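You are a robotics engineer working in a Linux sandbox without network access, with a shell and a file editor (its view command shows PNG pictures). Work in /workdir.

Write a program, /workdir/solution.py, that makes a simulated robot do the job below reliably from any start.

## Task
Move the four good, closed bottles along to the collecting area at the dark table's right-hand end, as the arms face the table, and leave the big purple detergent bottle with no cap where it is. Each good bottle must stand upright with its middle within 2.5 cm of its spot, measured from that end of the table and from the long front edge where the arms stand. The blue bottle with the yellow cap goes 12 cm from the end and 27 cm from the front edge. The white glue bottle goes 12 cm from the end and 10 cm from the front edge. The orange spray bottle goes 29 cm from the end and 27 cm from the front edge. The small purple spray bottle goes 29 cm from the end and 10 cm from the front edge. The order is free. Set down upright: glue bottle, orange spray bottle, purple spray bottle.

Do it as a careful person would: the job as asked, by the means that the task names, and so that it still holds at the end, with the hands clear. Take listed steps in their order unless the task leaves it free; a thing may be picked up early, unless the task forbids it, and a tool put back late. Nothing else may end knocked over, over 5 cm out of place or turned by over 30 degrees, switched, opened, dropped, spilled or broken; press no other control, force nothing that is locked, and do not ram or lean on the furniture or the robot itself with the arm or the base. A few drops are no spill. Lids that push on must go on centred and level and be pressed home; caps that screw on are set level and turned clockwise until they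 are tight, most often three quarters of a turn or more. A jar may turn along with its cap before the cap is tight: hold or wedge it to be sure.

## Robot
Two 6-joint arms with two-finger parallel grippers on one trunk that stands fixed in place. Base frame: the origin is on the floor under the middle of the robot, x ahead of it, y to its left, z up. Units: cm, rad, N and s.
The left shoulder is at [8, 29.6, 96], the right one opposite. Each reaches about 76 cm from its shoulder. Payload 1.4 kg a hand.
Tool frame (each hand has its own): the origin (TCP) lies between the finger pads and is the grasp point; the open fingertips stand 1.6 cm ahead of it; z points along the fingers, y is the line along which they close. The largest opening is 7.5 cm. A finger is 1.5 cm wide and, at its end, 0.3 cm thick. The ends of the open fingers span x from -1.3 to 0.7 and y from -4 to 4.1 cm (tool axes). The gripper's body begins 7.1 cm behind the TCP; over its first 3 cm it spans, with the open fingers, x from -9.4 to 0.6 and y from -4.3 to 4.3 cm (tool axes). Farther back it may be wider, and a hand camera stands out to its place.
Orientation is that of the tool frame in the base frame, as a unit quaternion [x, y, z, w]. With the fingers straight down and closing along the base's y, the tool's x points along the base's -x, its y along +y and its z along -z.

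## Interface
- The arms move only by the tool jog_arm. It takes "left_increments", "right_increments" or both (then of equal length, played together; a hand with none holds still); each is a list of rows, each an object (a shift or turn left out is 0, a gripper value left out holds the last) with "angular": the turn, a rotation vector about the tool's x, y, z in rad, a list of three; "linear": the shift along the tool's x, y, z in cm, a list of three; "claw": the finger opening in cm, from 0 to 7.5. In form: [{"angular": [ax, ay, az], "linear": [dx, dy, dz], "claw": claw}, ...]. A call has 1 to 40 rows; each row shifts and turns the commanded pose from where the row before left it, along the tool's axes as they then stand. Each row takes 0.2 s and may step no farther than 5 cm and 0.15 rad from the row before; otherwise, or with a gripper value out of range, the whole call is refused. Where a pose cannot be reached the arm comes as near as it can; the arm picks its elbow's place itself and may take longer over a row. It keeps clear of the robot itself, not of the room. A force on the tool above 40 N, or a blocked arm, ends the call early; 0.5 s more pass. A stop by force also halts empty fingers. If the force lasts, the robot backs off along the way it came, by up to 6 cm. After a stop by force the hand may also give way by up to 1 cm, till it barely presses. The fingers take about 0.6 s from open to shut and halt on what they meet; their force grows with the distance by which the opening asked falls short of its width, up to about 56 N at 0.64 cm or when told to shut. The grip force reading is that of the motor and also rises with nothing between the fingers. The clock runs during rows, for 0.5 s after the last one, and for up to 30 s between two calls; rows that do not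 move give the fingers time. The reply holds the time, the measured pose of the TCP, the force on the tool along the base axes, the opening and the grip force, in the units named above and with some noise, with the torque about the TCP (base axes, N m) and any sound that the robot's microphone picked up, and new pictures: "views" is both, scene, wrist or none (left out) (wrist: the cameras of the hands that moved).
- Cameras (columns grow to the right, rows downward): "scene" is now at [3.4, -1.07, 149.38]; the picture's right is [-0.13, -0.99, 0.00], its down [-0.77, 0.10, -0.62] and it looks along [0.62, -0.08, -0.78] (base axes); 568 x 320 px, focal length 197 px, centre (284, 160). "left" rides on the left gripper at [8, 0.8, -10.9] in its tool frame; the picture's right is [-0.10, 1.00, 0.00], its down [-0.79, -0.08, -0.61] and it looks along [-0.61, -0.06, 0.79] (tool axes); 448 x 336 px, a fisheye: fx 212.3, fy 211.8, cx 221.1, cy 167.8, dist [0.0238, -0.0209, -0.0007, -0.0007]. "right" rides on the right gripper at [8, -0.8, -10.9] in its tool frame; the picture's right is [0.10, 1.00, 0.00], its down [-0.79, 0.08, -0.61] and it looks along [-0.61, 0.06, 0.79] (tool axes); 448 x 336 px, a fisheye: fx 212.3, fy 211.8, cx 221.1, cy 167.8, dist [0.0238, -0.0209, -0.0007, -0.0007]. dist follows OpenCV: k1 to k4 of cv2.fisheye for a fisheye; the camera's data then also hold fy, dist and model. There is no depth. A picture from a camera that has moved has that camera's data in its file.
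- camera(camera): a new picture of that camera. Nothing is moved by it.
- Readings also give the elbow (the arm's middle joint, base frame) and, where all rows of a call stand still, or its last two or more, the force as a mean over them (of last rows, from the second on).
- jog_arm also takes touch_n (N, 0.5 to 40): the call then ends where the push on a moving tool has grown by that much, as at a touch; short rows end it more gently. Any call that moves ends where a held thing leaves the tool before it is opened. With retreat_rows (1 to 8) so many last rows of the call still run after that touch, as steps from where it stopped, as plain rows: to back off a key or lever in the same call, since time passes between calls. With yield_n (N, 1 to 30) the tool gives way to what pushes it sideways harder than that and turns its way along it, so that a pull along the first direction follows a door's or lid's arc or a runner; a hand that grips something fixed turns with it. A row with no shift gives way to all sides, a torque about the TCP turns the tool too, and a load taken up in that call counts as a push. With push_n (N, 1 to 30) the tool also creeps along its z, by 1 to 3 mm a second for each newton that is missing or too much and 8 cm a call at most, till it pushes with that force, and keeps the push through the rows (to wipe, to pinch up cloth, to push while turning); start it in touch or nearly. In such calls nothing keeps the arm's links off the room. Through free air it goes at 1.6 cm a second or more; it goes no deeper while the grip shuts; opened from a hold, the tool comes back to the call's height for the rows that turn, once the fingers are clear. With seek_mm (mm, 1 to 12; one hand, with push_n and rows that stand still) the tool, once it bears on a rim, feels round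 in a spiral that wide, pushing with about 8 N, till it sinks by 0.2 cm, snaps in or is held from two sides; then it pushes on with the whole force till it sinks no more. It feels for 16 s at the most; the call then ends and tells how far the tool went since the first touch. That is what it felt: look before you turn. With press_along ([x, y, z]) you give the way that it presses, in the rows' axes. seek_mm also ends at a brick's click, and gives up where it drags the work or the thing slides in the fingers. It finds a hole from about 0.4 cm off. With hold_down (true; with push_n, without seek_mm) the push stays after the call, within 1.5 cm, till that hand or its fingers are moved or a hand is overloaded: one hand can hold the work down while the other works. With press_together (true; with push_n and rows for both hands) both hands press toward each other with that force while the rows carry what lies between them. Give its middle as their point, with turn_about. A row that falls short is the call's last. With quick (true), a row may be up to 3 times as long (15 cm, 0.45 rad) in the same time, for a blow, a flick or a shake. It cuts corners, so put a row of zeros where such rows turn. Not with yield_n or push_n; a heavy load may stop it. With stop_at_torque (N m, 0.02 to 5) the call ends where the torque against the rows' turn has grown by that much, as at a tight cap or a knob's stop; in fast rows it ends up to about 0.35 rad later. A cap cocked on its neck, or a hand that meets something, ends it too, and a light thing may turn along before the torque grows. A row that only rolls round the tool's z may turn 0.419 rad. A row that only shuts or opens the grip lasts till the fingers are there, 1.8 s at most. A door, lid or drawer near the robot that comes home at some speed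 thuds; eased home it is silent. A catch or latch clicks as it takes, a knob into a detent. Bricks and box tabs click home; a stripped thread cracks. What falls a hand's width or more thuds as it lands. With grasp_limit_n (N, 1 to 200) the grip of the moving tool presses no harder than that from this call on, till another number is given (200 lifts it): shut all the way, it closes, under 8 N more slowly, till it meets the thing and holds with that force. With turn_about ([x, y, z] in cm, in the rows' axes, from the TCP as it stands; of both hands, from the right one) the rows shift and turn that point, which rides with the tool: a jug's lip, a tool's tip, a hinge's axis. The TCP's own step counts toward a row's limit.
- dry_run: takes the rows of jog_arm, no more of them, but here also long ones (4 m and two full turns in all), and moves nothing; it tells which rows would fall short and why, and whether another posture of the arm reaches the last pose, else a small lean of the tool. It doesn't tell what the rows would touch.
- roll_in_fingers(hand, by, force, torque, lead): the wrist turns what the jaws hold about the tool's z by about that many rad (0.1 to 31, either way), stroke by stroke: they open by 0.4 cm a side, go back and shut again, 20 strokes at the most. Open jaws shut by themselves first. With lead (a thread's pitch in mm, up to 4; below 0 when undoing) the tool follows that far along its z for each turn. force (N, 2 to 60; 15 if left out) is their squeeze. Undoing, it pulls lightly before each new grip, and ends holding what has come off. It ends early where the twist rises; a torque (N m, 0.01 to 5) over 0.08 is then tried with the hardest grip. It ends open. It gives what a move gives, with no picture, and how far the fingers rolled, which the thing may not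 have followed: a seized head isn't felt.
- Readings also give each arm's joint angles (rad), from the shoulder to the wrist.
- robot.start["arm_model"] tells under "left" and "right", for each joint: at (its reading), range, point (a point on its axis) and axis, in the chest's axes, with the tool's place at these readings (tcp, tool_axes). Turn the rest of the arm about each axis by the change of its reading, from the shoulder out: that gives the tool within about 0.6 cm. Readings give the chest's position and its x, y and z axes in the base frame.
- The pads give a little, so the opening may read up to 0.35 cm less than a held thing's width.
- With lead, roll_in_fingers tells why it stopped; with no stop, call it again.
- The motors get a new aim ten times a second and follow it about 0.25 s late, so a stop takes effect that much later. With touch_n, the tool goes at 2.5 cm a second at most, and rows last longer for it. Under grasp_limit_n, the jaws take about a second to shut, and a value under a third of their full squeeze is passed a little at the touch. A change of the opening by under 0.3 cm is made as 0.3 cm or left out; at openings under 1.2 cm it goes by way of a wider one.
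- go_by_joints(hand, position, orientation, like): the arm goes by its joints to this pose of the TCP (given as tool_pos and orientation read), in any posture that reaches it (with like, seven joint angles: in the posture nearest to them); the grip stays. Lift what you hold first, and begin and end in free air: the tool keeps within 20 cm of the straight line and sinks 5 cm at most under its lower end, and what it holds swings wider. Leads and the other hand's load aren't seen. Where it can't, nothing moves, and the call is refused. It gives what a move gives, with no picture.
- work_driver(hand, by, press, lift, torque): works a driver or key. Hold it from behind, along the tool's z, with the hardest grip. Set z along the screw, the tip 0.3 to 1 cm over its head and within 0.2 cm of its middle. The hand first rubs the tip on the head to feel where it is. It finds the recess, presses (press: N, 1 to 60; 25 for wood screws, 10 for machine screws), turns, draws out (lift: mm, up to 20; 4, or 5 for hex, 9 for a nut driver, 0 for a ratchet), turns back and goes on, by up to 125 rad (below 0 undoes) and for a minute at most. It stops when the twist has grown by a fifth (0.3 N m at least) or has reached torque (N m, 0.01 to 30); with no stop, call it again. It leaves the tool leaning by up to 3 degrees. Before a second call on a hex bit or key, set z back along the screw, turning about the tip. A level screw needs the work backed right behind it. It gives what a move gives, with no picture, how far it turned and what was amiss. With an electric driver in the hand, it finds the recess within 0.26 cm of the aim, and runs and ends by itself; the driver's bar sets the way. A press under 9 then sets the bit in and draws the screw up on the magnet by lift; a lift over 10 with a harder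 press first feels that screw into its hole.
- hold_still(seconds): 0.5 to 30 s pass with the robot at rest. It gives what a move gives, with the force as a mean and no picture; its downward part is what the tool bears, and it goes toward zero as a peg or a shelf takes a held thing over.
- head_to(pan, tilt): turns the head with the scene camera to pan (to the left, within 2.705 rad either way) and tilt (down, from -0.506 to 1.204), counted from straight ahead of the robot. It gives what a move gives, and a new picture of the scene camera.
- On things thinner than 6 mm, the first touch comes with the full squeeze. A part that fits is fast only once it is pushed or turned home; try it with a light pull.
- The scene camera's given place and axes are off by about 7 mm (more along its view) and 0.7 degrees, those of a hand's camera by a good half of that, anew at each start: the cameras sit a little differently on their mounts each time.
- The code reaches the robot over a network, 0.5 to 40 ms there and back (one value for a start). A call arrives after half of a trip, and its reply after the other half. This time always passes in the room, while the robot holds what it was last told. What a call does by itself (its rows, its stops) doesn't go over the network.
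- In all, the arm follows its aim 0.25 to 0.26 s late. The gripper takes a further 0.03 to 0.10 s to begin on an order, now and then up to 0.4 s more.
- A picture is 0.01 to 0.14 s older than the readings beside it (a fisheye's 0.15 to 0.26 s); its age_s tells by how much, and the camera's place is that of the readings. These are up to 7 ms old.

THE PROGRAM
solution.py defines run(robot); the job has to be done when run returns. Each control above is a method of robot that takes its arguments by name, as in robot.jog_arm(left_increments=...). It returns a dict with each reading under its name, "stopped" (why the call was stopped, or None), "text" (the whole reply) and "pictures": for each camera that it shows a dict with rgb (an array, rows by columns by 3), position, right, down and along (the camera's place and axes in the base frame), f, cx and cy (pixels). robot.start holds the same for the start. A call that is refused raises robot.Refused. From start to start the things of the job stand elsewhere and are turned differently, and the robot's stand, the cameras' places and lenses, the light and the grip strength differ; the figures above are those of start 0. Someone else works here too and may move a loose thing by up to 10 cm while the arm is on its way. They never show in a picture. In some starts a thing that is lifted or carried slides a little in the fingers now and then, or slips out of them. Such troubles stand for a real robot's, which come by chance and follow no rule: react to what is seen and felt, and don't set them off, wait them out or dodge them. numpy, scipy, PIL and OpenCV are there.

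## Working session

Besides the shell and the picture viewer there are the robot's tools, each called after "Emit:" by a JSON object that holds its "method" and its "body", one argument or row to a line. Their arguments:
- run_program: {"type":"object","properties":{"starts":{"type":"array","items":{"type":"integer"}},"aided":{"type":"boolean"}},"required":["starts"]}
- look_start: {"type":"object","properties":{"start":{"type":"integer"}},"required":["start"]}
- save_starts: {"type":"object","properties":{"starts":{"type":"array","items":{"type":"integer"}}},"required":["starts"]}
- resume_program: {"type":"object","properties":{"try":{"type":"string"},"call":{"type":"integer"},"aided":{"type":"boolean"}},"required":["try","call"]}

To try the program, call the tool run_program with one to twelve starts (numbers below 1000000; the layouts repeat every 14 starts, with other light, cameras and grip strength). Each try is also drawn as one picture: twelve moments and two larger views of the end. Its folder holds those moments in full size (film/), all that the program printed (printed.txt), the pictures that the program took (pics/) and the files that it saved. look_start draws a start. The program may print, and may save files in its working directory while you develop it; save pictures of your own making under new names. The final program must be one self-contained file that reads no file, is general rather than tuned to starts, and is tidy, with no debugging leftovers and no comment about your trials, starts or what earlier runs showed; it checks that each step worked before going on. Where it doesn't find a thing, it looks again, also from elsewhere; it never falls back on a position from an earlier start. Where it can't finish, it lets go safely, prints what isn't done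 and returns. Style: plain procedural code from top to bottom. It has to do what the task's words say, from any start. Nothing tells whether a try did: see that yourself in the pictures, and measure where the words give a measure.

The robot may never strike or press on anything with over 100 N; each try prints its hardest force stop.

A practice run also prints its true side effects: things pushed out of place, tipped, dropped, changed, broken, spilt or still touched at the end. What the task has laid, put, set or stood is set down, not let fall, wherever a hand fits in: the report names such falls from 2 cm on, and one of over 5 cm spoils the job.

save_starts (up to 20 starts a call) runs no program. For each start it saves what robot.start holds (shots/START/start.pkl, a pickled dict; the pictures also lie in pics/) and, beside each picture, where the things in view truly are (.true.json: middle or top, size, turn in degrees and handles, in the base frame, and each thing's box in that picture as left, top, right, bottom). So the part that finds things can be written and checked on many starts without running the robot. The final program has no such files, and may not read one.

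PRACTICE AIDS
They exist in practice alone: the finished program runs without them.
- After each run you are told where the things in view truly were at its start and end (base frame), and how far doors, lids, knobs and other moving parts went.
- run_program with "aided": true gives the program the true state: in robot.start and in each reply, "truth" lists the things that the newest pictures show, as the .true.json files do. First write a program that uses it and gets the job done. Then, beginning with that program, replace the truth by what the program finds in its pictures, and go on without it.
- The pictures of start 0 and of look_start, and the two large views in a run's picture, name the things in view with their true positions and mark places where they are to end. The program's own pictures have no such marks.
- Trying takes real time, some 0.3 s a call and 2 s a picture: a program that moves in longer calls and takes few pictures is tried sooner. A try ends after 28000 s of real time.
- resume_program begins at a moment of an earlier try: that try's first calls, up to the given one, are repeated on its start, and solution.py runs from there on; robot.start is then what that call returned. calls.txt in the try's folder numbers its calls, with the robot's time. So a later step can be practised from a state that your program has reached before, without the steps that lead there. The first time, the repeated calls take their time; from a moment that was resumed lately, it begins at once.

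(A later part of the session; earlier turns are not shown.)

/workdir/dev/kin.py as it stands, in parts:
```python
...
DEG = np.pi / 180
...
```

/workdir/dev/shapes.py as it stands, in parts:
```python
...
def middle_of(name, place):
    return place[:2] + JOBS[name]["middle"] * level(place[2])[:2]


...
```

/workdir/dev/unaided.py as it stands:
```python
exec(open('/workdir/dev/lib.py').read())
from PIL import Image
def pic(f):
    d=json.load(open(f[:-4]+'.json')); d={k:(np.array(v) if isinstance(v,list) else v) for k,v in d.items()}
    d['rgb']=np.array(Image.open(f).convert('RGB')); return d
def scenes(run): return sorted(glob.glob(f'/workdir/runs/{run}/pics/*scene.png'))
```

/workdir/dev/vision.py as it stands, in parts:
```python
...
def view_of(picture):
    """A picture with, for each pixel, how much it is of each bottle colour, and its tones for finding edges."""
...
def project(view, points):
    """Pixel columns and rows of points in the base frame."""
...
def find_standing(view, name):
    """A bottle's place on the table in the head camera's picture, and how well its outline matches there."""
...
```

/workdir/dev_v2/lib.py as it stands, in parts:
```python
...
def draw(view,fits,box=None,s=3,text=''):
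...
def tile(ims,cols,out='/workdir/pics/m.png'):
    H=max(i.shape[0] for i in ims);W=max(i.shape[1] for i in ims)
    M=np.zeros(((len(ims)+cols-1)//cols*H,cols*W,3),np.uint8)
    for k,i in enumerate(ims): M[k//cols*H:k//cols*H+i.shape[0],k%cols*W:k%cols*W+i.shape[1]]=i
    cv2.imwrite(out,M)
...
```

View /workdir/pics/m.png

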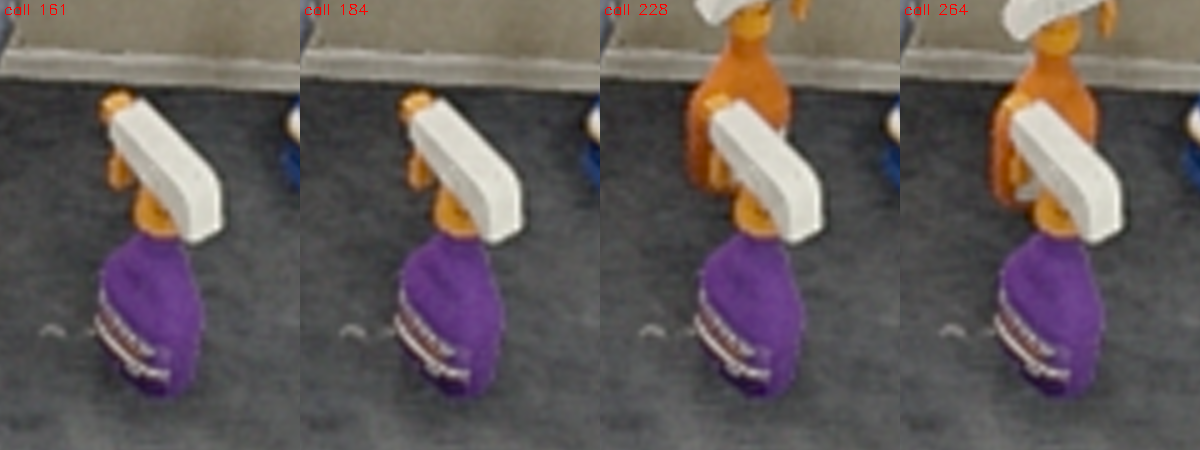

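Emit:
{"method": "run_program", "body": {
  "starts": [316,317,14001,28003,42006,56008,70009,84010,98011,140012,280013,420004]
}}

```text
start 316: the program ran to its end; ended at 327 s after 194 calls; force stops 0; side effects: none; picture: runs/015_start316/film.png
truly, at the start (base frame, cm): fabric softener middle [56.6, 14.0, 93.1], turned -90.0 degrees; table right end top [58.5, -24.0, 80.0], turned -90.0 degrees; glue bottle middle [45.8, 15.1, 88.7], turned -168.0 degrees; stain spray bottle middle [55.8, 37.6, 91.2], turned -90.0 degrees; linen spray bottle middle [45.7, 38.3, 91.2], turned -90.0 degrees; linen spray bottle trigger middle [45.7, 41.4, 98.0], turned to -0.0 degrees (shut 0.0, open 20.0); lid middle [56.6, 14.0, 104.8], turned -90.0 degrees; laundry detergent middle [59.0, 54.6, 94.1], turned -90.0 degrees; chevron reflector middle [70.4, 12.0, 80.0], its own corners [[67.7, 15.8, 80.0], [67.7, 8.2, 80.0], [74.0, 12.0, 80.0], [74.0, 12.0, 80.0]], 100% lying open
truly, at the end (base frame, cm): fabric softener middle [66.5, -31.6, 93.2], turned -130.0 degrees; table right end top [58.5, -24.0, 80.0], turned -90.0 degrees; glue bottle middle [48.5, -30.2, 88.7], turned 141.0 degrees; stain spray bottle middle [66.8, -15.0, 91.2], turned 133.0 degrees; linen spray bottle middle [50.0, -15.0, 91.2], turned 133.0 degrees; linen spray bottle trigger middle [52.0, -17.2, 98.0], turned to -0.0 degrees (shut 0.0, open 20.0); laundry detergent middle [59.0, 54.6, 94.1], turned -90.0 degrees; lid middle [66.5, -31.6, 104.9], turned -130.0 degrees
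truly, parts that move: linen spray bottle trigger turns from 0 (shut) to 20 (open) degrees: -0 at the start, -0 to -0 on the way, -0 at the end; stain spray bottle trigger turns from 0 (shut) to 20 (open) degrees: -0 at the start, -0 to -0 on the way, -0 at the end

start 317: the program ran to its end; ended at 560 s after 337 calls; force stops 0; side effects: none; picture: runs/015_start317/film.png
truly, at the start (base frame, cm): fabric softener middle [69.0, 3.9, 93.1], turned -90.0 degrees; table right end top [58.5, -19.0, 80.0], turned -90.0 degrees; glue bottle middle [47.9, 20.7, 88.7], turned 52.0 degrees; stain spray bottle middle [56.4, 31.2, 91.2], turned -90.0 degrees; linen spray bottle middle [46.3, 35.6, 91.2], turned -90.0 degrees; linen spray bottle trigger middle [46.3, 38.7, 98.0], turned to -0.0 degrees (shut 0.0, open 20.0); stain spray bottle trigger middle [56.4, 34.3, 98.0], turned to -0.0 degrees (shut 0.0, open 20.0); laundry detergent middle [59.0, 52.8, 94.1], turned -90.0 degrees; chevron reflector middle [70.4, 17.0, 80.0], its own corners [[67.7, 20.8, 80.0], [67.7, 13.2, 80.0], [74.0, 17.0, 80.0], [74.0, 17.0, 80.0]], 100% lying open
truly, at the end (base frame, cm): fabric softener middle [66.2, -25.9, 93.1], turned -113.0 degrees; table right end top [58.5, -19.0, 80.0], turned -90.0 degrees; glue bottle middle [48.8, -25.4, 88.8], turned 24.0 degrees; stain spray bottle middle [67.1, -8.9, 91.2], turned 146.0 degrees; linen spray bottle middle [48.3, -9.7, 91.2], turned 134.0 degrees; laundry detergent middle [59.0, 52.8, 94.1], turned -90.0 degrees; linen spray bottle trigger middle [50.5, -11.9, 98.0], turned to -0.0 degrees (shut 0.0, open 20.0); lid middle [66.2, -25.9, 104.8], turned -113.0 degrees
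truly, parts that move: linen spray bottle trigger turns from 0 (shut) to 20 (open) degrees: -0 at the start, -0 to -0 on the way, -0 at the end; stain spray bottle trigger turns from 0 (shut) to 20 (open) degrees: -0 at the start, -0 to -0 on the way, -0 at the end

start 14001: the program ran to its end; ended at 558 s after 337 calls; force stops 0; side effects: none; picture: runs/015_start14001/film.png
truly, at the start (base frame, cm): fabric softener middle [52.0, 23.4, 93.1], turned -90.0 degrees; table right end top [53.5, -19.0, 80.0], turned -90.0 degrees; glue bottle middle [42.5, 28.9, 88.7], turned 179.0 degrees; stain spray bottle middle [57.1, 39.5, 91.2], turned -90.0 degrees; linen spray bottle middle [43.4, 42.1, 91.2], turned -90.0 degrees; linen spray bottle trigger middle [43.4, 45.2, 98.0], turned to -0.0 degrees (shut 0.0, open 20.0); lid middle [52.0, 23.4, 104.8], turned -90.0 degrees; stain spray bottle trigger middle [57.1, 42.6, 98.0], turned to -0.0 degrees (shut 0.0, open 20.0); chevron reflector middle [65.4, 17.0, 80.0], its own corners [[62.7, 20.8, 80.0], [62.7, 13.2, 80.0], [69.0, 17.0, 80.0], [69.0, 17.0, 80.0]], 100% lying open; laundry detergent middle [54.0, 61.5, 94.1], turned -90.0 degrees
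truly, at the end (base frame, cm): fabric softener middle [60.7, -26.5, 93.1], turned -132.0 degrees; table right end top [53.5, -19.0, 80.0], turned -90.0 degrees; glue bottle middle [43.5, -24.8, 88.8], turned 161.0 degrees; stain spray bottle middle [61.2, -10.1, 91.2], turned 142.0 degrees; linen spray bottle middle [43.8, -10.0, 91.2], turned 130.0 degrees; laundry detergent middle [54.0, 61.5, 94.1], turned -90.0 degrees; lid middle [60.7, -26.5, 104.8], turned -132.0 degrees
truly, parts that move: linen spray bottle trigger turns from 0 (shut) to 20 (open) degrees: -0 at the start, -0 to -0 on the way, -0 at the end; stain spray bottle trigger turns from 0 (shut) to 20 (open) degrees: -0 at the start, -0 to -0 on the way, -0 at the end

start 28003: the program ran to its end; ended at 427 s after 256 calls; force stops 0; side effects: none; picture: runs/015_start28003/film.png
truly, at the start (base frame, cm): fabric softener middle [62.5, 13.9, 93.1], turned -90.0 degrees; table right end top [58.5, -19.0, 80.0], turned -90.0 degrees; glue bottle middle [45.9, 14.4, 88.7], turned -136.0 degrees; stain spray bottle middle [59.5, 40.6, 91.2], turned -90.0 degrees; linen spray bottle middle [45.2, 42.2, 91.2], turned -90.0 degrees; linen spray bottle trigger middle [45.2, 45.3, 98.0], turned to -0.0 degrees (shut 0.0, open 20.0); stain spray bottle trigger middle [59.5, 43.7, 98.0], turned to -0.0 degrees (shut 0.0, open 20.0); lid middle [62.5, 13.9, 104.8], turned -90.0 degrees; chevron reflector middle [70.4, 17.0, 80.0], its own corners [[67.7, 20.8, 80.0], [67.7, 13.2, 80.0], [74.0, 17.0, 80.0], [74.0, 17.0, 80.0]], 100% lying open; laundry detergent middle [59.0, 59.2, 94.1], turned -90.0 degrees
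truly, at the end (base frame, cm): fabric softener middle [66.3, -25.4, 93.2], turned -124.0 degrees; table right end top [58.5, -19.0, 80.0], turned -90.0 degrees; glue bottle middle [49.1, -25.2, 88.7], turned -177.0 degrees; stain spray bottle middle [67.4, -9.0, 91.2], turned 146.0 degrees; linen spray bottle middle [49.7, -8.6, 91.2], turned 131.0 degrees; laundry detergent middle [59.0, 59.2, 94.1], turned -90.0 degrees; linen spray bottle trigger middle [51.7, -11.0, 98.0], turned to -0.0 degrees (shut 0.0, open 20.0); lid middle [66.3, -25.4, 104.9], turned -124.0 degrees
truly, parts that move: linen spray bottle trigger turns from 0 (shut) to 20 (open) degrees: -0 at the start, -0 to -0 on the way, -0 at the end; stain spray bottle trigger turns from 0 (shut) to 20 (open) degrees: -0 at the start, -0 to -0 on the way, -0 at the end

start 42006: the program ran to its end; ended at 301 s after 174 calls; force stops 0; side effects: none; picture: runs/015_start42006/film.png
truly, at the start (base frame, cm): fabric softener middle [60.2, 6.4, 93.1], turned -90.0 degrees; table right end top [53.5, -14.0, 80.0], turned -90.0 degrees; glue bottle middle [42.9, 7.3, 88.7], turned -148.0 degrees; stain spray bottle middle [51.7, 18.0, 91.2], turned -90.0 degrees; linen spray bottle middle [42.3, 18.6, 91.2], turned -90.0 degrees; linen spray bottle trigger middle [42.3, 21.7, 98.0], turned to -0.0 degrees (shut 0.0, open 20.0); laundry detergent middle [54.0, 36.0, 94.1], turned -90.0 degrees; stain spray bottle trigger middle [51.7, 21.1, 98.0], turned to -0.0 degrees (shut 0.0, open 20.0); chevron reflector middle [65.4, 22.0, 80.0], its own corners [[62.7, 25.8, 80.0], [62.7, 18.2, 80.0], [69.0, 22.0, 80.0], [69.0, 22.0, 80.0]], 100% lying open; lid middle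 [60.2, 6.4, 104.8], turned -90.0 degrees
truly, at the end (base frame, cm): fabric softener middle [61.5, -20.8, 93.1], turned -103.0 degrees; table right end top [53.5, -14.0, 80.0], turned -90.0 degrees; glue bottle middle [43.7, -20.5, 88.8], turned 162.0 degrees; stain spray bottle middle [62.2, -3.3, 91.2], turned -152.0 degrees; linen spray bottle middle [43.3, -3.2, 91.2], turned -135.0 degrees; laundry detergent middle [54.0, 36.0, 94.1], turned -90.0 degrees; lid middle [61.5, -20.8, 104.8], turned -103.0 degrees
truly, parts that move: linen spray bottle trigger turns from 0 (shut) to 20 (open) degrees: -0 at the start, -0 to -0 on the way, -0 at the end; stain spray bottle trigger turns from 0 (shut) to 20 (open) degrees: -0 at the start, -0 to -0 on the way, -0 at the end

start 56008: the program ran to its end; ended at 381 s after 225 calls; force stops 0; side effects: none; picture: runs/015_start56008/film.png
truly, at the start (base frame, cm): fabric softener middle [56.6, 14.0, 93.1], turned -90.0 degrees; table right end top [58.5, -24.0, 80.0], turned -90.0 degrees; glue bottle middle [45.8, 15.1, 88.7], turned -168.0 degrees; stain spray bottle middle [55.8, 37.6, 91.2], turned -90.0 degrees; linen spray bottle middle [45.7, 38.3, 91.2], turned -90.0 degrees; linen spray bottle trigger middle [45.7, 41.4, 98.0], turned to -0.0 degrees (shut 0.0, open 20.0); lid middle [56.6, 14.0, 104.8], turned -90.0 degrees; laundry detergent middle [59.0, 54.6, 94.1], turned -90.0 degrees; chevron reflector middle [70.4, 12.0, 80.0], its own corners [[67.7, 15.8, 80.0], [67.7, 8.2, 80.0], [74.0, 12.0, 80.0], [74.0, 12.0, 80.0]], 100% lying open
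truly, at the end (base frame, cm): fabric softener middle [66.1, -32.0, 93.1], turned -132.0 degrees; table right end top [58.5, -24.0, 80.0], turned -90.0 degrees; glue bottle middle [48.4, -30.7, 88.7], turned 141.0 degrees; stain spray bottle middle [65.8, -15.5, 91.2], turned 144.0 degrees; linen spray bottle middle [48.8, -14.8, 91.2], turned 133.0 degrees; linen spray bottle trigger middle [50.8, -17.0, 98.0], turned to -0.0 degrees (shut 0.0, open 20.0); laundry detergent middle [59.0, 54.6, 94.1], turned -90.0 degrees; lid middle [66.1, -32.0, 104.8], turned -132.0 degrees
truly, parts that move: linen spray bottle trigger turns from 0 (shut) to 20 (open) degrees: -0 at the start, -0 to -0 on the way, -0 at the end; stain spray bottle trigger turns from 0 (shut) to 20 (open) degrees: -0 at the start, -0 to -0 on the way, -0 at the end

start 70009: the program ran to its end; ended at 372 s after 224 calls; force stops 0; side effects: none; picture: runs/015_start70009/film.png
truly, at the start (base frame, cm): fabric softener middle [69.0, 3.9, 93.1], turned -90.0 degrees; table right end top [58.5, -19.0, 80.0], turned -90.0 degrees; glue bottle middle [47.9, 20.7, 88.7], turned 52.0 degrees; stain spray bottle middle [56.4, 31.2, 91.2], turned -90.0 degrees; linen spray bottle middle [46.3, 35.6, 91.2], turned -90.0 degrees; linen spray bottle trigger middle [46.3, 38.7, 98.0], turned to -0.0 degrees (shut 0.0, open 20.0); stain spray bottle trigger middle [56.4, 34.3, 98.0], turned to -0.0 degrees (shut 0.0, open 20.0); laundry detergent middle [59.0, 52.8, 94.1], turned -90.0 degrees; chevron reflector middle [70.4, 17.0, 80.0], its own corners [[67.7, 20.8, 80.0], [67.7, 13.2, 80.0], [74.0, 17.0, 80.0], [74.0, 17.0, 80.0]], 100% lying open
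truly, at the end (base frame, cm): fabric softener middle [66.4, -26.8, 93.1], turned -114.0 degrees; table right end top [58.5, -19.0, 80.0], turned -90.0 degrees; glue bottle middle [48.5, -25.8, 88.8], turned 10.0 degrees; stain spray bottle middle [65.6, -10.2, 91.2], turned 147.0 degrees; linen spray bottle middle [48.9, -9.1, 91.2], turned 138.0 degrees; laundry detergent middle [59.0, 52.8, 94.1], turned -90.0 degrees; linen spray bottle trigger middle [51.1, -11.2, 98.0], turned to -0.0 degrees (shut 0.0, open 20.0); lid middle [66.4, -26.8, 104.8], turned -114.0 degrees
truly, parts that move: linen spray bottle trigger turns from 0 (shut) to 20 (open) degrees: -0 at the start, -0 to -0 on the way, -0 at the end; stain spray bottle trigger turns from 0 (shut) to 20 (open) degrees: -0 at the start, -0 to -0 on the way, -0 at the end

start 84010: the program ran to its end; ended at 382 s after 226 calls; force stops 0; side effects: none; picture: runs/015_start84010/film.png
truly, at the start (base frame, cm): fabric softener middle [62.6, 11.8, 93.1], turned -90.0 degrees; table right end top [58.5, -19.0, 80.0], turned -90.0 degrees; glue bottle middle [49.6, 22.6, 88.7], turned 3.0 degrees; stain spray bottle middle [59.0, 34.9, 91.2], turned -90.0 degrees; linen spray bottle middle [49.2, 33.0, 91.2], turned -90.0 degrees; linen spray bottle trigger middle [49.2, 36.1, 98.0], turned to -0.0 degrees (shut 0.0, open 20.0); lid middle [62.6, 11.8, 104.8], turned -90.0 degrees; laundry detergent middle [59.0, 58.4, 94.1], turned -90.0 degrees
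truly, at the end (base frame, cm): fabric softener middle [65.1, -26.4, 93.2], turned -122.0 degrees; table right end top [58.5, -19.0, 80.0], turned -90.0 degrees; glue bottle middle [48.9, -25.7, 88.7], turned -41.0 degrees; stain spray bottle middle [65.5, -9.6, 91.2], turned 130.0 degrees; linen spray bottle middle [48.1, -9.8, 91.2], turned 137.0 degrees; laundry detergent middle [59.0, 58.4, 94.1], turned -90.0 degrees; linen spray bottle trigger middle [50.3, -11.9, 98.0], turned to -0.0 degrees (shut 0.0, open 20.0); lid middle [65.1, -26.4, 104.9], turned -122.0 degrees
truly, parts that move: linen spray bottle trigger turns from 0 (shut) to 20 (open) degrees: -0 at the start, -0 to -0 on the way, -0 at the end; stain spray bottle trigger turns from 0 (shut) to 20 (open) degrees: -0 at the start, -0 to -0 on the way, -0 at the end

start 98011: the program ran to its end; ended at 512 s after 300 calls; force stops 0; side effects: none; picture: runs/015_start98011/film.png
truly, at the start (base frame, cm): fabric softener middle [57.1, 22.0, 93.1], turned -90.0 degrees; table right end top [58.5, -19.0, 80.0], turned -90.0 degrees; glue bottle middle [45.8, 11.4, 88.7], turned -101.0 degrees; stain spray bottle middle [59.0, 40.9, 91.2], turned -90.0 degrees; linen spray bottle middle [47.5, 37.4, 91.2], turned -90.0 degrees; linen spray bottle trigger middle [47.5, 40.5, 98.0], turned to -0.0 degrees (shut 0.0, open 20.0); lid middle [57.1, 22.0, 104.8], turned -90.0 degrees; stain spray bottle trigger middle [59.0, 44.0, 98.0], turned to -0.0 degrees (shut 0.0, open 20.0); laundry detergent middle [59.0, 59.1, 94.1], turned -90.0 degrees; chevron reflector middle [70.4, 17.0, 80.0], its own corners [[67.7, 20.8, 80.0], [67.7, 13.2, 80.0], [74.0, 17.0,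 80.0], [74.0, 17.0, 80.0]], 100% lying open
truly, at the end (base frame, cm): fabric softener middle [66.1, -26.3, 93.2], turned -148.0 degrees; table right end top [58.5, -19.0, 80.0], turned -90.0 degrees; glue bottle middle [49.4, -27.1, 88.8], turned -141.0 degrees; stain spray bottle middle [66.7, -9.9, 91.2], turned 116.0 degrees; linen spray bottle middle [49.6, -9.3, 91.2], turned 134.0 degrees; laundry detergent middle [59.0, 59.1, 94.1], turned -90.0 degrees; linen spray bottle trigger middle [51.7, -11.5, 98.0], turned to -0.0 degrees (shut 0.0, open 20.0); lid middle [66.1, -26.3, 104.9], turned -148.0 degrees
truly, parts that move: linen spray bottle trigger turns from 0 (shut) to 20 (open) degrees: -0 at the start, -0 to -0 on the way, -0 at the end; stain spray bottle trigger turns from 0 (shut) to 20 (open) degrees: -0 at the start, -0 to -0 on the way, -0 at the end

start 140012: the program ran to its end; ended at 431 s after 260 calls; force stops 0; side effects: none; picture: runs/015_start140012/film.png
truly, at the start (base frame, cm): fabric softener middle [54.6, 8.8, 93.1], turned -90.0 degrees; table right end top [53.5, -19.0, 80.0], turned -90.0 degrees; glue bottle middle [43.3, 7.2, 88.7], turned 33.0 degrees; stain spray bottle middle [52.7, 35.6, 91.2], turned -90.0 degrees; linen spray bottle middle [41.6, 33.7, 91.2], turned -85.0 degrees; linen spray bottle trigger middle [41.3, 36.7, 98.0], turned to -0.0 degrees (shut 0.0, open 20.0); stain spray bottle trigger middle [52.7, 38.7, 98.0], turned to -0.0 degrees (shut 0.0, open 20.0); lid middle [54.6, 8.8, 104.8], turned -90.0 degrees; chevron reflector middle [65.4, 17.0, 80.0], its own corners [[62.7, 20.8, 80.0], [62.7, 13.2, 80.0], [69.0, 17.0, 80.0], [69.0, 17.0, 80.0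]], 100% lying open; laundry detergent middle [54.0, 52.7, 94.1], turned -90.0 degrees
truly, at the end (base frame, cm): fabric softener middle [62.1, -25.4, 93.1], turned -126.0 degrees; table right end top [53.5, -19.0, 80.0], turned -90.0 degrees; glue bottle middle [44.0, -25.7, 88.8], turned 5.0 degrees; stain spray bottle middle [61.7, -9.3, 91.2], turned 162.0 degrees; linen spray bottle middle [44.6, -9.3, 91.2], turned 151.0 degrees; laundry detergent middle [54.0, 52.7, 94.1], turned -90.0 degrees; linen spray bottle trigger middle [47.3, -10.8, 98.0], turned to -0.0 degrees (shut 0.0, open 20.0); lid middle [62.1, -25.4, 104.8], turned -126.0 degrees
truly, parts that move: linen spray bottle trigger turns from 0 (shut) to 20 (open) degrees: -0 at the start, -0 to -0 on the way, -0 at the end; stain spray bottle trigger turns from 0 (shut) to 20 (open) degrees: -0 at the start, -0 to -0 on the way, -0 at the end

start 280013: the program ran to its end; ended at 445 s after 265 calls; force stops 0; side effects: none; picture: runs/015_start280013/film.png
truly, at the start (base frame, cm): fabric softener middle [73.2, 7.2, 93.1], turned -90.0 degrees; table right end top [58.5, -14.0, 80.0], turned -90.0 degrees; glue bottle middle [46.6, 9.2, 88.7], turned -178.0 degrees; stain spray bottle middle [62.2, 25.0, 91.2], turned -90.0 degrees; linen spray bottle middle [48.8, 22.8, 91.2], turned -90.0 degrees; laundry detergent middle [59.0, 42.8, 94.1], turned -90.0 degrees; chevron reflector middle [70.4, 22.0, 80.0], its own corners [[67.7, 25.8, 80.0], [67.7, 18.2, 80.0], [74.0, 22.0, 80.0], [74.0, 22.0, 80.0]], 100% lying open
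truly, at the end (base frame, cm): fabric softener middle [66.6, -21.6, 93.1], turned -135.0 degrees; table right end top [58.5, -14.0, 80.0], turned -90.0 degrees; glue bottle middle [48.5, -20.4, 88.7], turned 163.0 degrees; stain spray bottle middle [66.7, -3.2, 91.2], turned 117.0 degrees; linen spray bottle middle [49.2, -3.1, 91.3], turned -142.0 degrees; laundry detergent middle [59.0, 42.8, 94.1], turned -90.0 degrees
truly, parts that move: linen spray bottle trigger turns from 0 (shut) to 20 (open) degrees: -0 at the start, -0 to -0 on the way, -0 at the end; stain spray bottle trigger turns from 0 (shut) to 20 (open) degrees: -0 at the start, -0 to -0 on the way, -0 at the end

start 420004: the program ran to its end; ended at 438 s after 264 calls; force stops 0; side effects: none; picture: runs/015_start420004/film.png
truly, at the start (base frame, cm): fabric softener middle [50.1, 23.2, 93.1], turned -90.0 degrees; table right end top [53.5, -19.0, 80.0], turned -90.0 degrees; glue bottle middle [41.8, 14.9, 88.7], turned -163.0 degrees; stain spray bottle middle [50.5, 37.1, 91.2], turned -90.0 degrees; linen spray bottle middle [41.8, 40.1, 91.2], turned -90.0 degrees; linen spray bottle trigger middle [41.8, 43.2, 98.0], turned to -0.0 degrees (shut 0.0, open 20.0); stain spray bottle trigger middle [50.5, 40.2, 98.0], turned to -0.0 degrees (shut 0.0, open 20.0); lid middle [50.1, 23.2, 104.8], turned -90.0 degrees; laundry detergent middle [54.0, 55.9, 94.1], turned -90.0 degrees; chevron reflector middle [65.4, 17.0, 80.0], its own corners [[62.7, 20.8, 80.0], [62.7, 13.2, 80.0], [69.0, 17.0, 80.0], [69.0, 17.0, 80.0]], 100% lying open
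truly, at the end (base frame, cm): fabric softener middle [60.9, -26.1, 93.2], turned -173.0 degrees; table right end top [53.5, -19.0, 80.0], turned -90.0 degrees; glue bottle middle [43.3, -25.3, 88.8], turned 167.0 degrees; stain spray bottle middle [61.0, -10.0, 91.2], turned 135.0 degrees; linen spray bottle middle [43.9, -10.4, 91.2], turned 135.0 degrees; laundry detergent middle [54.0, 55.9, 94.1], turned -90.0 degrees; lid middle [60.9, -26.1, 104.8], turned -173.0 degrees
truly, parts that move: linen spray bottle trigger turns from 0 (shut) to 20 (open) degrees: -0 at the start, -0 to -0 on the way, -0 at the end; stain spray bottle trigger turns from 0 (shut) to 20 (open) degrees: -0 at the start, -0 to -0 on the way, -0 at the end
```

```bash
cd /workdir && cat > dev/score3.py <<'EOF'
import numpy as np
R={
316:((58.5,-24),(66.5,-31.6),(48.5,-30.2),(66.8,-15.0),(50.0,-15.0)),
317:((58.5,-19),(66.2,-25.9),(48.8,-25.4),(67.1,-8.9),(48.3,-9.7)),
14001:((53.5,-19),(60.7,-26.5),(43.5,-24.8),(61.2,-10.1),(43.8,-10.0)),
28003:((58.5,-19),(66.3,-25.4),(49.1,-25.2),(67.4,-9.0),(49.7,-8.6)),
42006:((53.5,-14),(61.5,-20.8),(43.7,-20.5),(62.2,-3.3),(43.3,-3.2)),
56008:((58.5,-24),(66.1,-32.0),(48.4,-30.7),(65.8,-15.5),(48.8,-14.8)),
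70009:((58.5,-19),(66.4,-26.8),(48.5,-25.8),(65.6,-10.2),(48.9,-9.1)),
84010:((58.5,-19),(65.1,-26.4),(48.9,-25.7),(65.5,-9.6),(48.1,-9.8)),
98011:((58.5,-19),(66.1,-26.3),(49.4,-27.1),(66.7,-9.9),(49.6,-9.3)),
140012:((53.5,-19),(62.1,-25.4),(44.0,-25.7),(61.7,-9.3),(44.6,-9.3)),
280013:((58.5,-14),(66.6,-21.6),(48.5,-20.4),(66.7,-3.2),(49.2,-3.1)),
420004:((53.5,-19),(60.9,-26.1),(43.3,-25.3),(61.0,-10.0),(43.9,-10.4)),
}
for s,(t,*b) in R.items():
    e=np.array(b)-(np.array(t)-[19.5,19]+[[27,12],[10,12],[27,29],[10,29]])
    print(s,np.linalg.norm(e,axis=1).round(2))
EOF
python3 dev/score3.py; echo printed:; cat runs/015_*/printed.txt; OMP_NUM_THREADS=1 python3 dev/story.py 015; md5sum solution.py runs/015_start316/solution.py; grep -n "#" solution.py | cut -c1-150
```

```text
316 [0.78 0.94 1.28 1.41]
317 [0.22 0.63 1.1  0.99]
14001 [0.58 1.3  1.12 1.02]
28003 [0.67 0.81 1.4  0.81]
42006 [0.54 0.58 1.39 1.06]
56008 [1.   0.67 1.51 0.82]
70009 [0.89 0.54 1.26 0.14]
84010 [0.98 0.32 0.78 1.2 ]
98011 [0.32 1.17 1.14 0.67]
140012 [1.25 0.3  0.76 0.67]
280013 [0.85 0.78 1.06 0.92]
420004 [0.14 0.99 1.   1.4 ]
printed:
start14001: R6 bl 5cm off45.8 SLIPPED | R11 bl 46cm off0.4 | L6 or 1cm off48.1 SLIPPED | L5 or 1cm off48.5 SLIPPED | L12 or 47cm off2.5 | L7 or 3cm off0.9 | R12 gl 58cm off3.1 | R7 gl 4cm off0.9 | L12 pu 50cm off2.1 | L7 pu 3cm off0.7
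start140012: R10 bl 36cm off1.1 | L10 or 32cm off14.4 EARLY | L9 or 16cm off1.6 | R7 or 1cm off0.6 | R10 gl 34cm off0.1 | L9 pu 24cm off18.5 EARLY | L8 pu 19cm off0.6
start280013: L11 bl 28cm off25.9 or 1cm off28.9 | R9 bl 27cm off1.1 or 1cm off29.1 | R10 gl 31cm off1.4 | R7 gl 2cm off0.4 | R9 pu 26cm off0.6 | L11 or 29cm off1.6 | L9 or 1cm off0.9
start28003: R6 bl 7cm off32.8 SLIPPED | R10 bl 32cm off0.4 | L12 or 48cm off1.9 | L7 or 2cm off0.9 | R11 gl 40cm off0.5 | L12 pu 50cm off1.6 | L7 pu 1cm off0.4
start316: R11 bl 45cm off1.6 | R7 bl 1cm off0.9 | R11 gl 45cm off0.7 | L12 pu 52cm off1.2 | L12 or 53cm off1.0
start317: R10 bl 32cm off1.7 | R7 bl 2cm off0.8 | R11 gl 50cm off2.5 or 1cm off41.8 | R7 gl 3cm off0.5 | L12 or 43cm off12.6 | L8 or 14cm off1.1 | L1 | L12 pu 49cm off4.1 | L7 pu 6cm off1.7 | L7 pu 2cm off0.7
start420004: R13 bl 47cm off2.6 | R7 bl 2cm off0.3 | R11 gl 42cm off1.9 | R7 gl 2cm off0.6 | L6 pu 1cm off47.6 SLIPPED | L12 pu 49cm off0.9 | L12 or 48cm off0.6
start42006: R9 bl 26cm off1.6 | R7 bl 1cm off0.4 | R9 or 23cm off0.9 | R10 gl 28cm off0.4 | R9 pu 21cm off1.3
start56008: R11 bl 48cm off1.1 | R11 gl 49cm off1.6 | R7 gl 2cm off0.2 | L12 pu 54cm off0.5 | L10 or 34cm off25.7 | R9 or 27cm off1.3
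start70009: R10 bl 31cm off0.9 | R11 gl 48cm off1.6 | R7 gl 2cm off0.1 | L12 pu 46cm off2.2 | L11 or 42cm off1.1 | L7 pu 2cm off0.1
start84010: R10 bl 38cm off0.5 | R12 gl 50cm off1.5 | R7 gl 2cm off0.5 | L11 pu 43cm off0.8 | L13 or 45cm off1.5 | L7 or 1cm off0.1
start98011: R12 bl 48cm off2.2 | R7 bl 2cm off0.3 | R10 gl 38cm off1.2 | L12 pu 44cm off2.4 | L10 or 31cm off18.9 EARLY | L8 or 12cm off6.9 EARLY | L8 or 7cm off0.7 | L7 pu 2cm off0.4
6f0729fb4f8396d5d1123f8ccd18307b  solution.py
6f0729fb4f8396d5d1123f8ccd18307b  runs/015_start316/solution.py
13:# Lengths are in cm, angles in rad, forces in N. A hand pose is (x, y, z, heading, pitch): the
14:# fingers point along the heading, pitched down by the pitch, and close along a level line.
19:TABLE_DEPTH = 38.4  # of the dark top; the depth that it seems to have gives the scale for the spots
24:FULL_STRETCH = 50.8  # from the shoulder to the wrist, with the elbow still a little bent
27:JOINT_STIFFNESS = np.array([8000.0, 8000.0, 8000.0, 1000.0, 1000.0, 1000.0])  # N cm / rad
32:# ---------------------------------------------------------------- geometry
110:# ---------------------------------------------------------------- the bottles
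111:# A bottle's own frame: z up its neck from its foot, x along its wide side (to a sprayer's nozzle).
112:# Its place on the table is (x, y, yaw) of that frame. Its shape is a list of (colour, rings).
161:# spot: from the table's end and from its front edge. middle: how far the bottle's middle lies from its neck.
162:# grip: height and width of what the fingers take. play: how far above or below that height they still hold.
163:# flat: the grip is on flat sides, else on a round cap. pitch: the steepest that the hand may take, in degrees.
212:# ---------------------------------------------------------------- seeing
214:# Hue and half its range in degrees, and the least saturation.
217:# Points on the side that faces the head camera at which each colour of a bottle is sure to show: (height, radius).
226:STANDING = np.array([5, 5, 0.01, 0.001, 0.001, 1.0])  # a standing bottle may shift and turn, but not rise or lean
227:END_OFFSET = 0.2  # the top's end lies this far beyond the place where its darkness seems to end
238:    if "dist" in picture:  # in the shadow of the hand, a cap or a head is too dark to tell its colour
444:# ---------------------------------------------------------------- planning
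446:# Balls (x, y, z, radius) that cover the hand, in tool axes: the fingers, the body and the camera's stalk.
452:STAND_OFF = 11.0  # how far from a grip the hand stops for its first look
453:LIFT = 2.2  # how high a bottle is carried over the table
454:IMPOSSIBLE = 1000  # the cost from which a pose or a way cannot be used
455:EASY = 20  # the cost up to which a carry is made without looking for a better one
612:# ---------------------------------------------------------------- moving a hand
613:# The rig holds the robot, its newest readings ("now") and the state of each arm.
672:        if "short" in rig["now"]["text"]:  # a row fell short and ended the call
693:# ---------------------------------------------------------------- the job
696:SURE, FAINT = 0.45, 0.35  # the match that ends the search for a thing, and the least that counts as found
697:# The stops on the way to a grip: distance, how far round the guess to search, the least match.
699:MOST_TRIES = 12  # for each bottle
700:MOST_MISPLACED = 5.5  # a bottle that the hand finds farther than this from the plan needs a new plan
701:MOST_MISREAD = 3.2  # up to this, the hand's and the head's views differ by the arm's own error, which the aim shares
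702:LAG = 1.1  # how far the soft arm stays behind at the end of a carry
703:CREEP = 0.065  # how far a bottle comes down beyond its aim, for each N of its weight
704:SAG = 0.04  # how much lower the hand truly is than it reads, for each cm of further reach
858:    if rig["now"][hand + "_width"] < 0.3:  # the bottle has slipped out
910:    for hand in ARM_BASE:  # back, up and aside, out of the head camera's view of the table
```

View /workdir/runs/015_start140012/film.png

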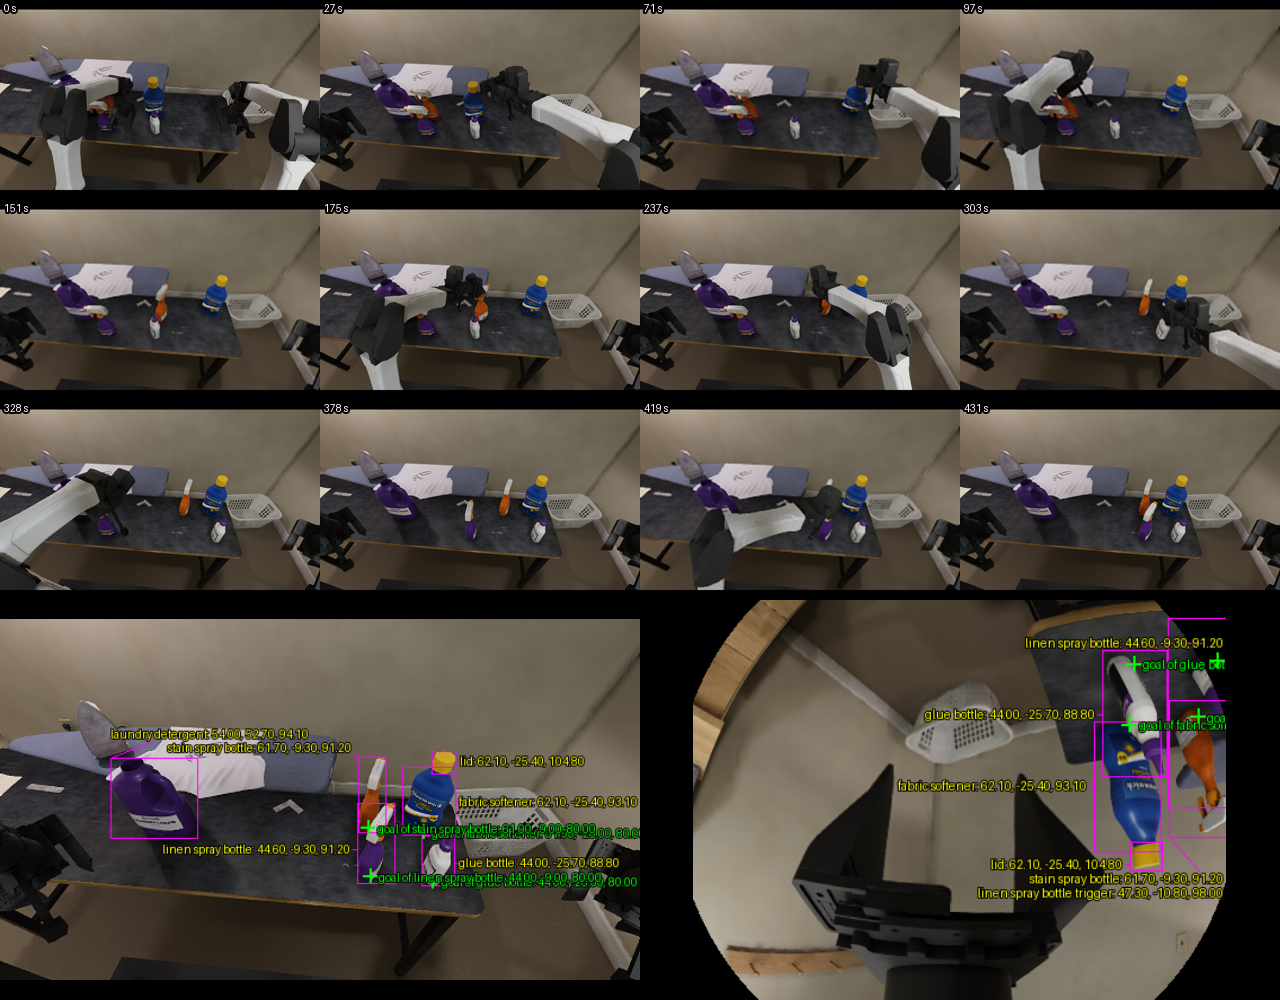

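```bash
cd /workdir && cat > /tmp/u7.py <<'EOF'
exec(open('/workdir/dev/unaided.py').read())
import os
ims=[]
for run,sl in (('015_start317',slice(1,4)),('015_start280013',slice(0,3))):
    calls=[l.split()[-1] for l in open(f'/workdir/runs/{run}/calls.txt') if l.strip()]
    files=[f for f in sorted(glob.glob(f'/workdir/runs/{run}/pics/*.png')) if not os.path.basename(f).startswith('000')]
    F=dict(zip([i for i,c in enumerate(calls) if c in('camera','head_to')],files)); u=None
    for i in [i for i,c in enumerate(calls) if c=='head_to' and calls[i-1]=='jog_arm'][sl]:
        v=view_of(pic(F[i+1])); p,m=find_standing(v,'orange sprayer'); print(run,i,middle_of('orange sprayer',p),round(p[2]/DEG),round(m,2))
        if u is None: u=project(v,np.r_[p[:2],92]).astype(int)
        ims.append(draw(v,[],(u[0]-35,u[1]-40,u[0]+35,u[1]+35),5,f'{run[4:]} call {i}'))
tile(ims,3)
EOF
python3 /tmp/u7.py
```

```text
015_start317 41 [57.49 32.29] 85 0.58
015_start317 70 [57.46 32.23] 85 0.56
015_start317 111 [57.21 31.76] 87 0.69
015_start280013 2 [63.37 25.29] 89 0.62
015_start280013 43 [63.92 25.14] 74 0.62
015_start280013 76 [63.32 25.26] 89 0.6
```

View /workdir/pics/m.png

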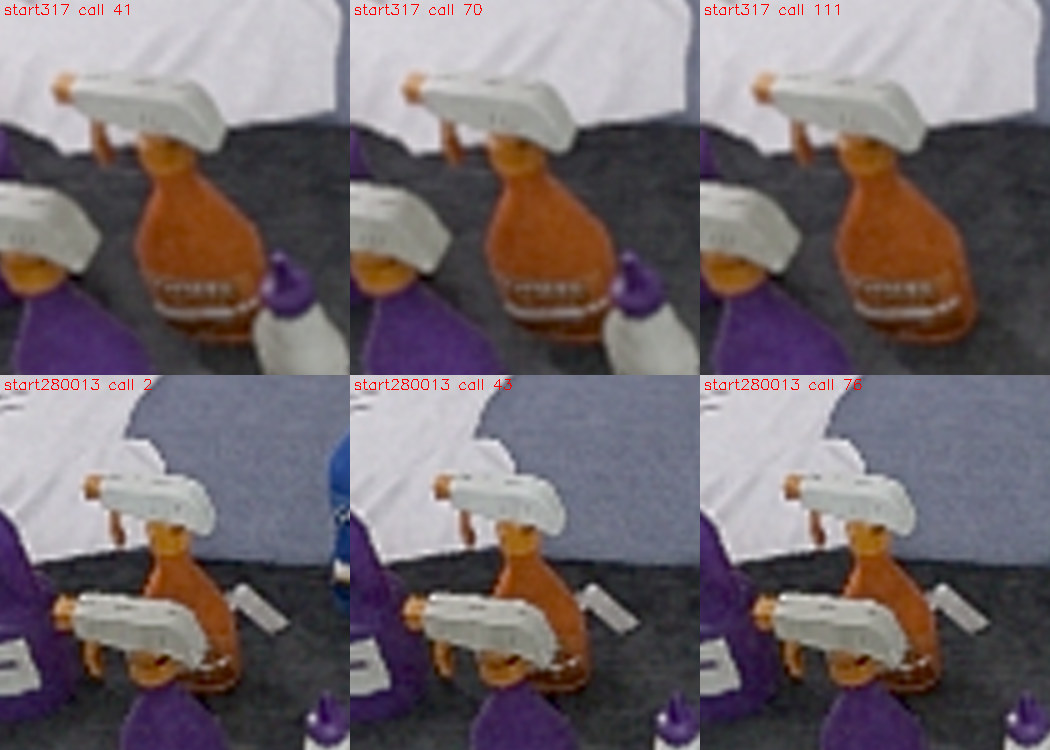

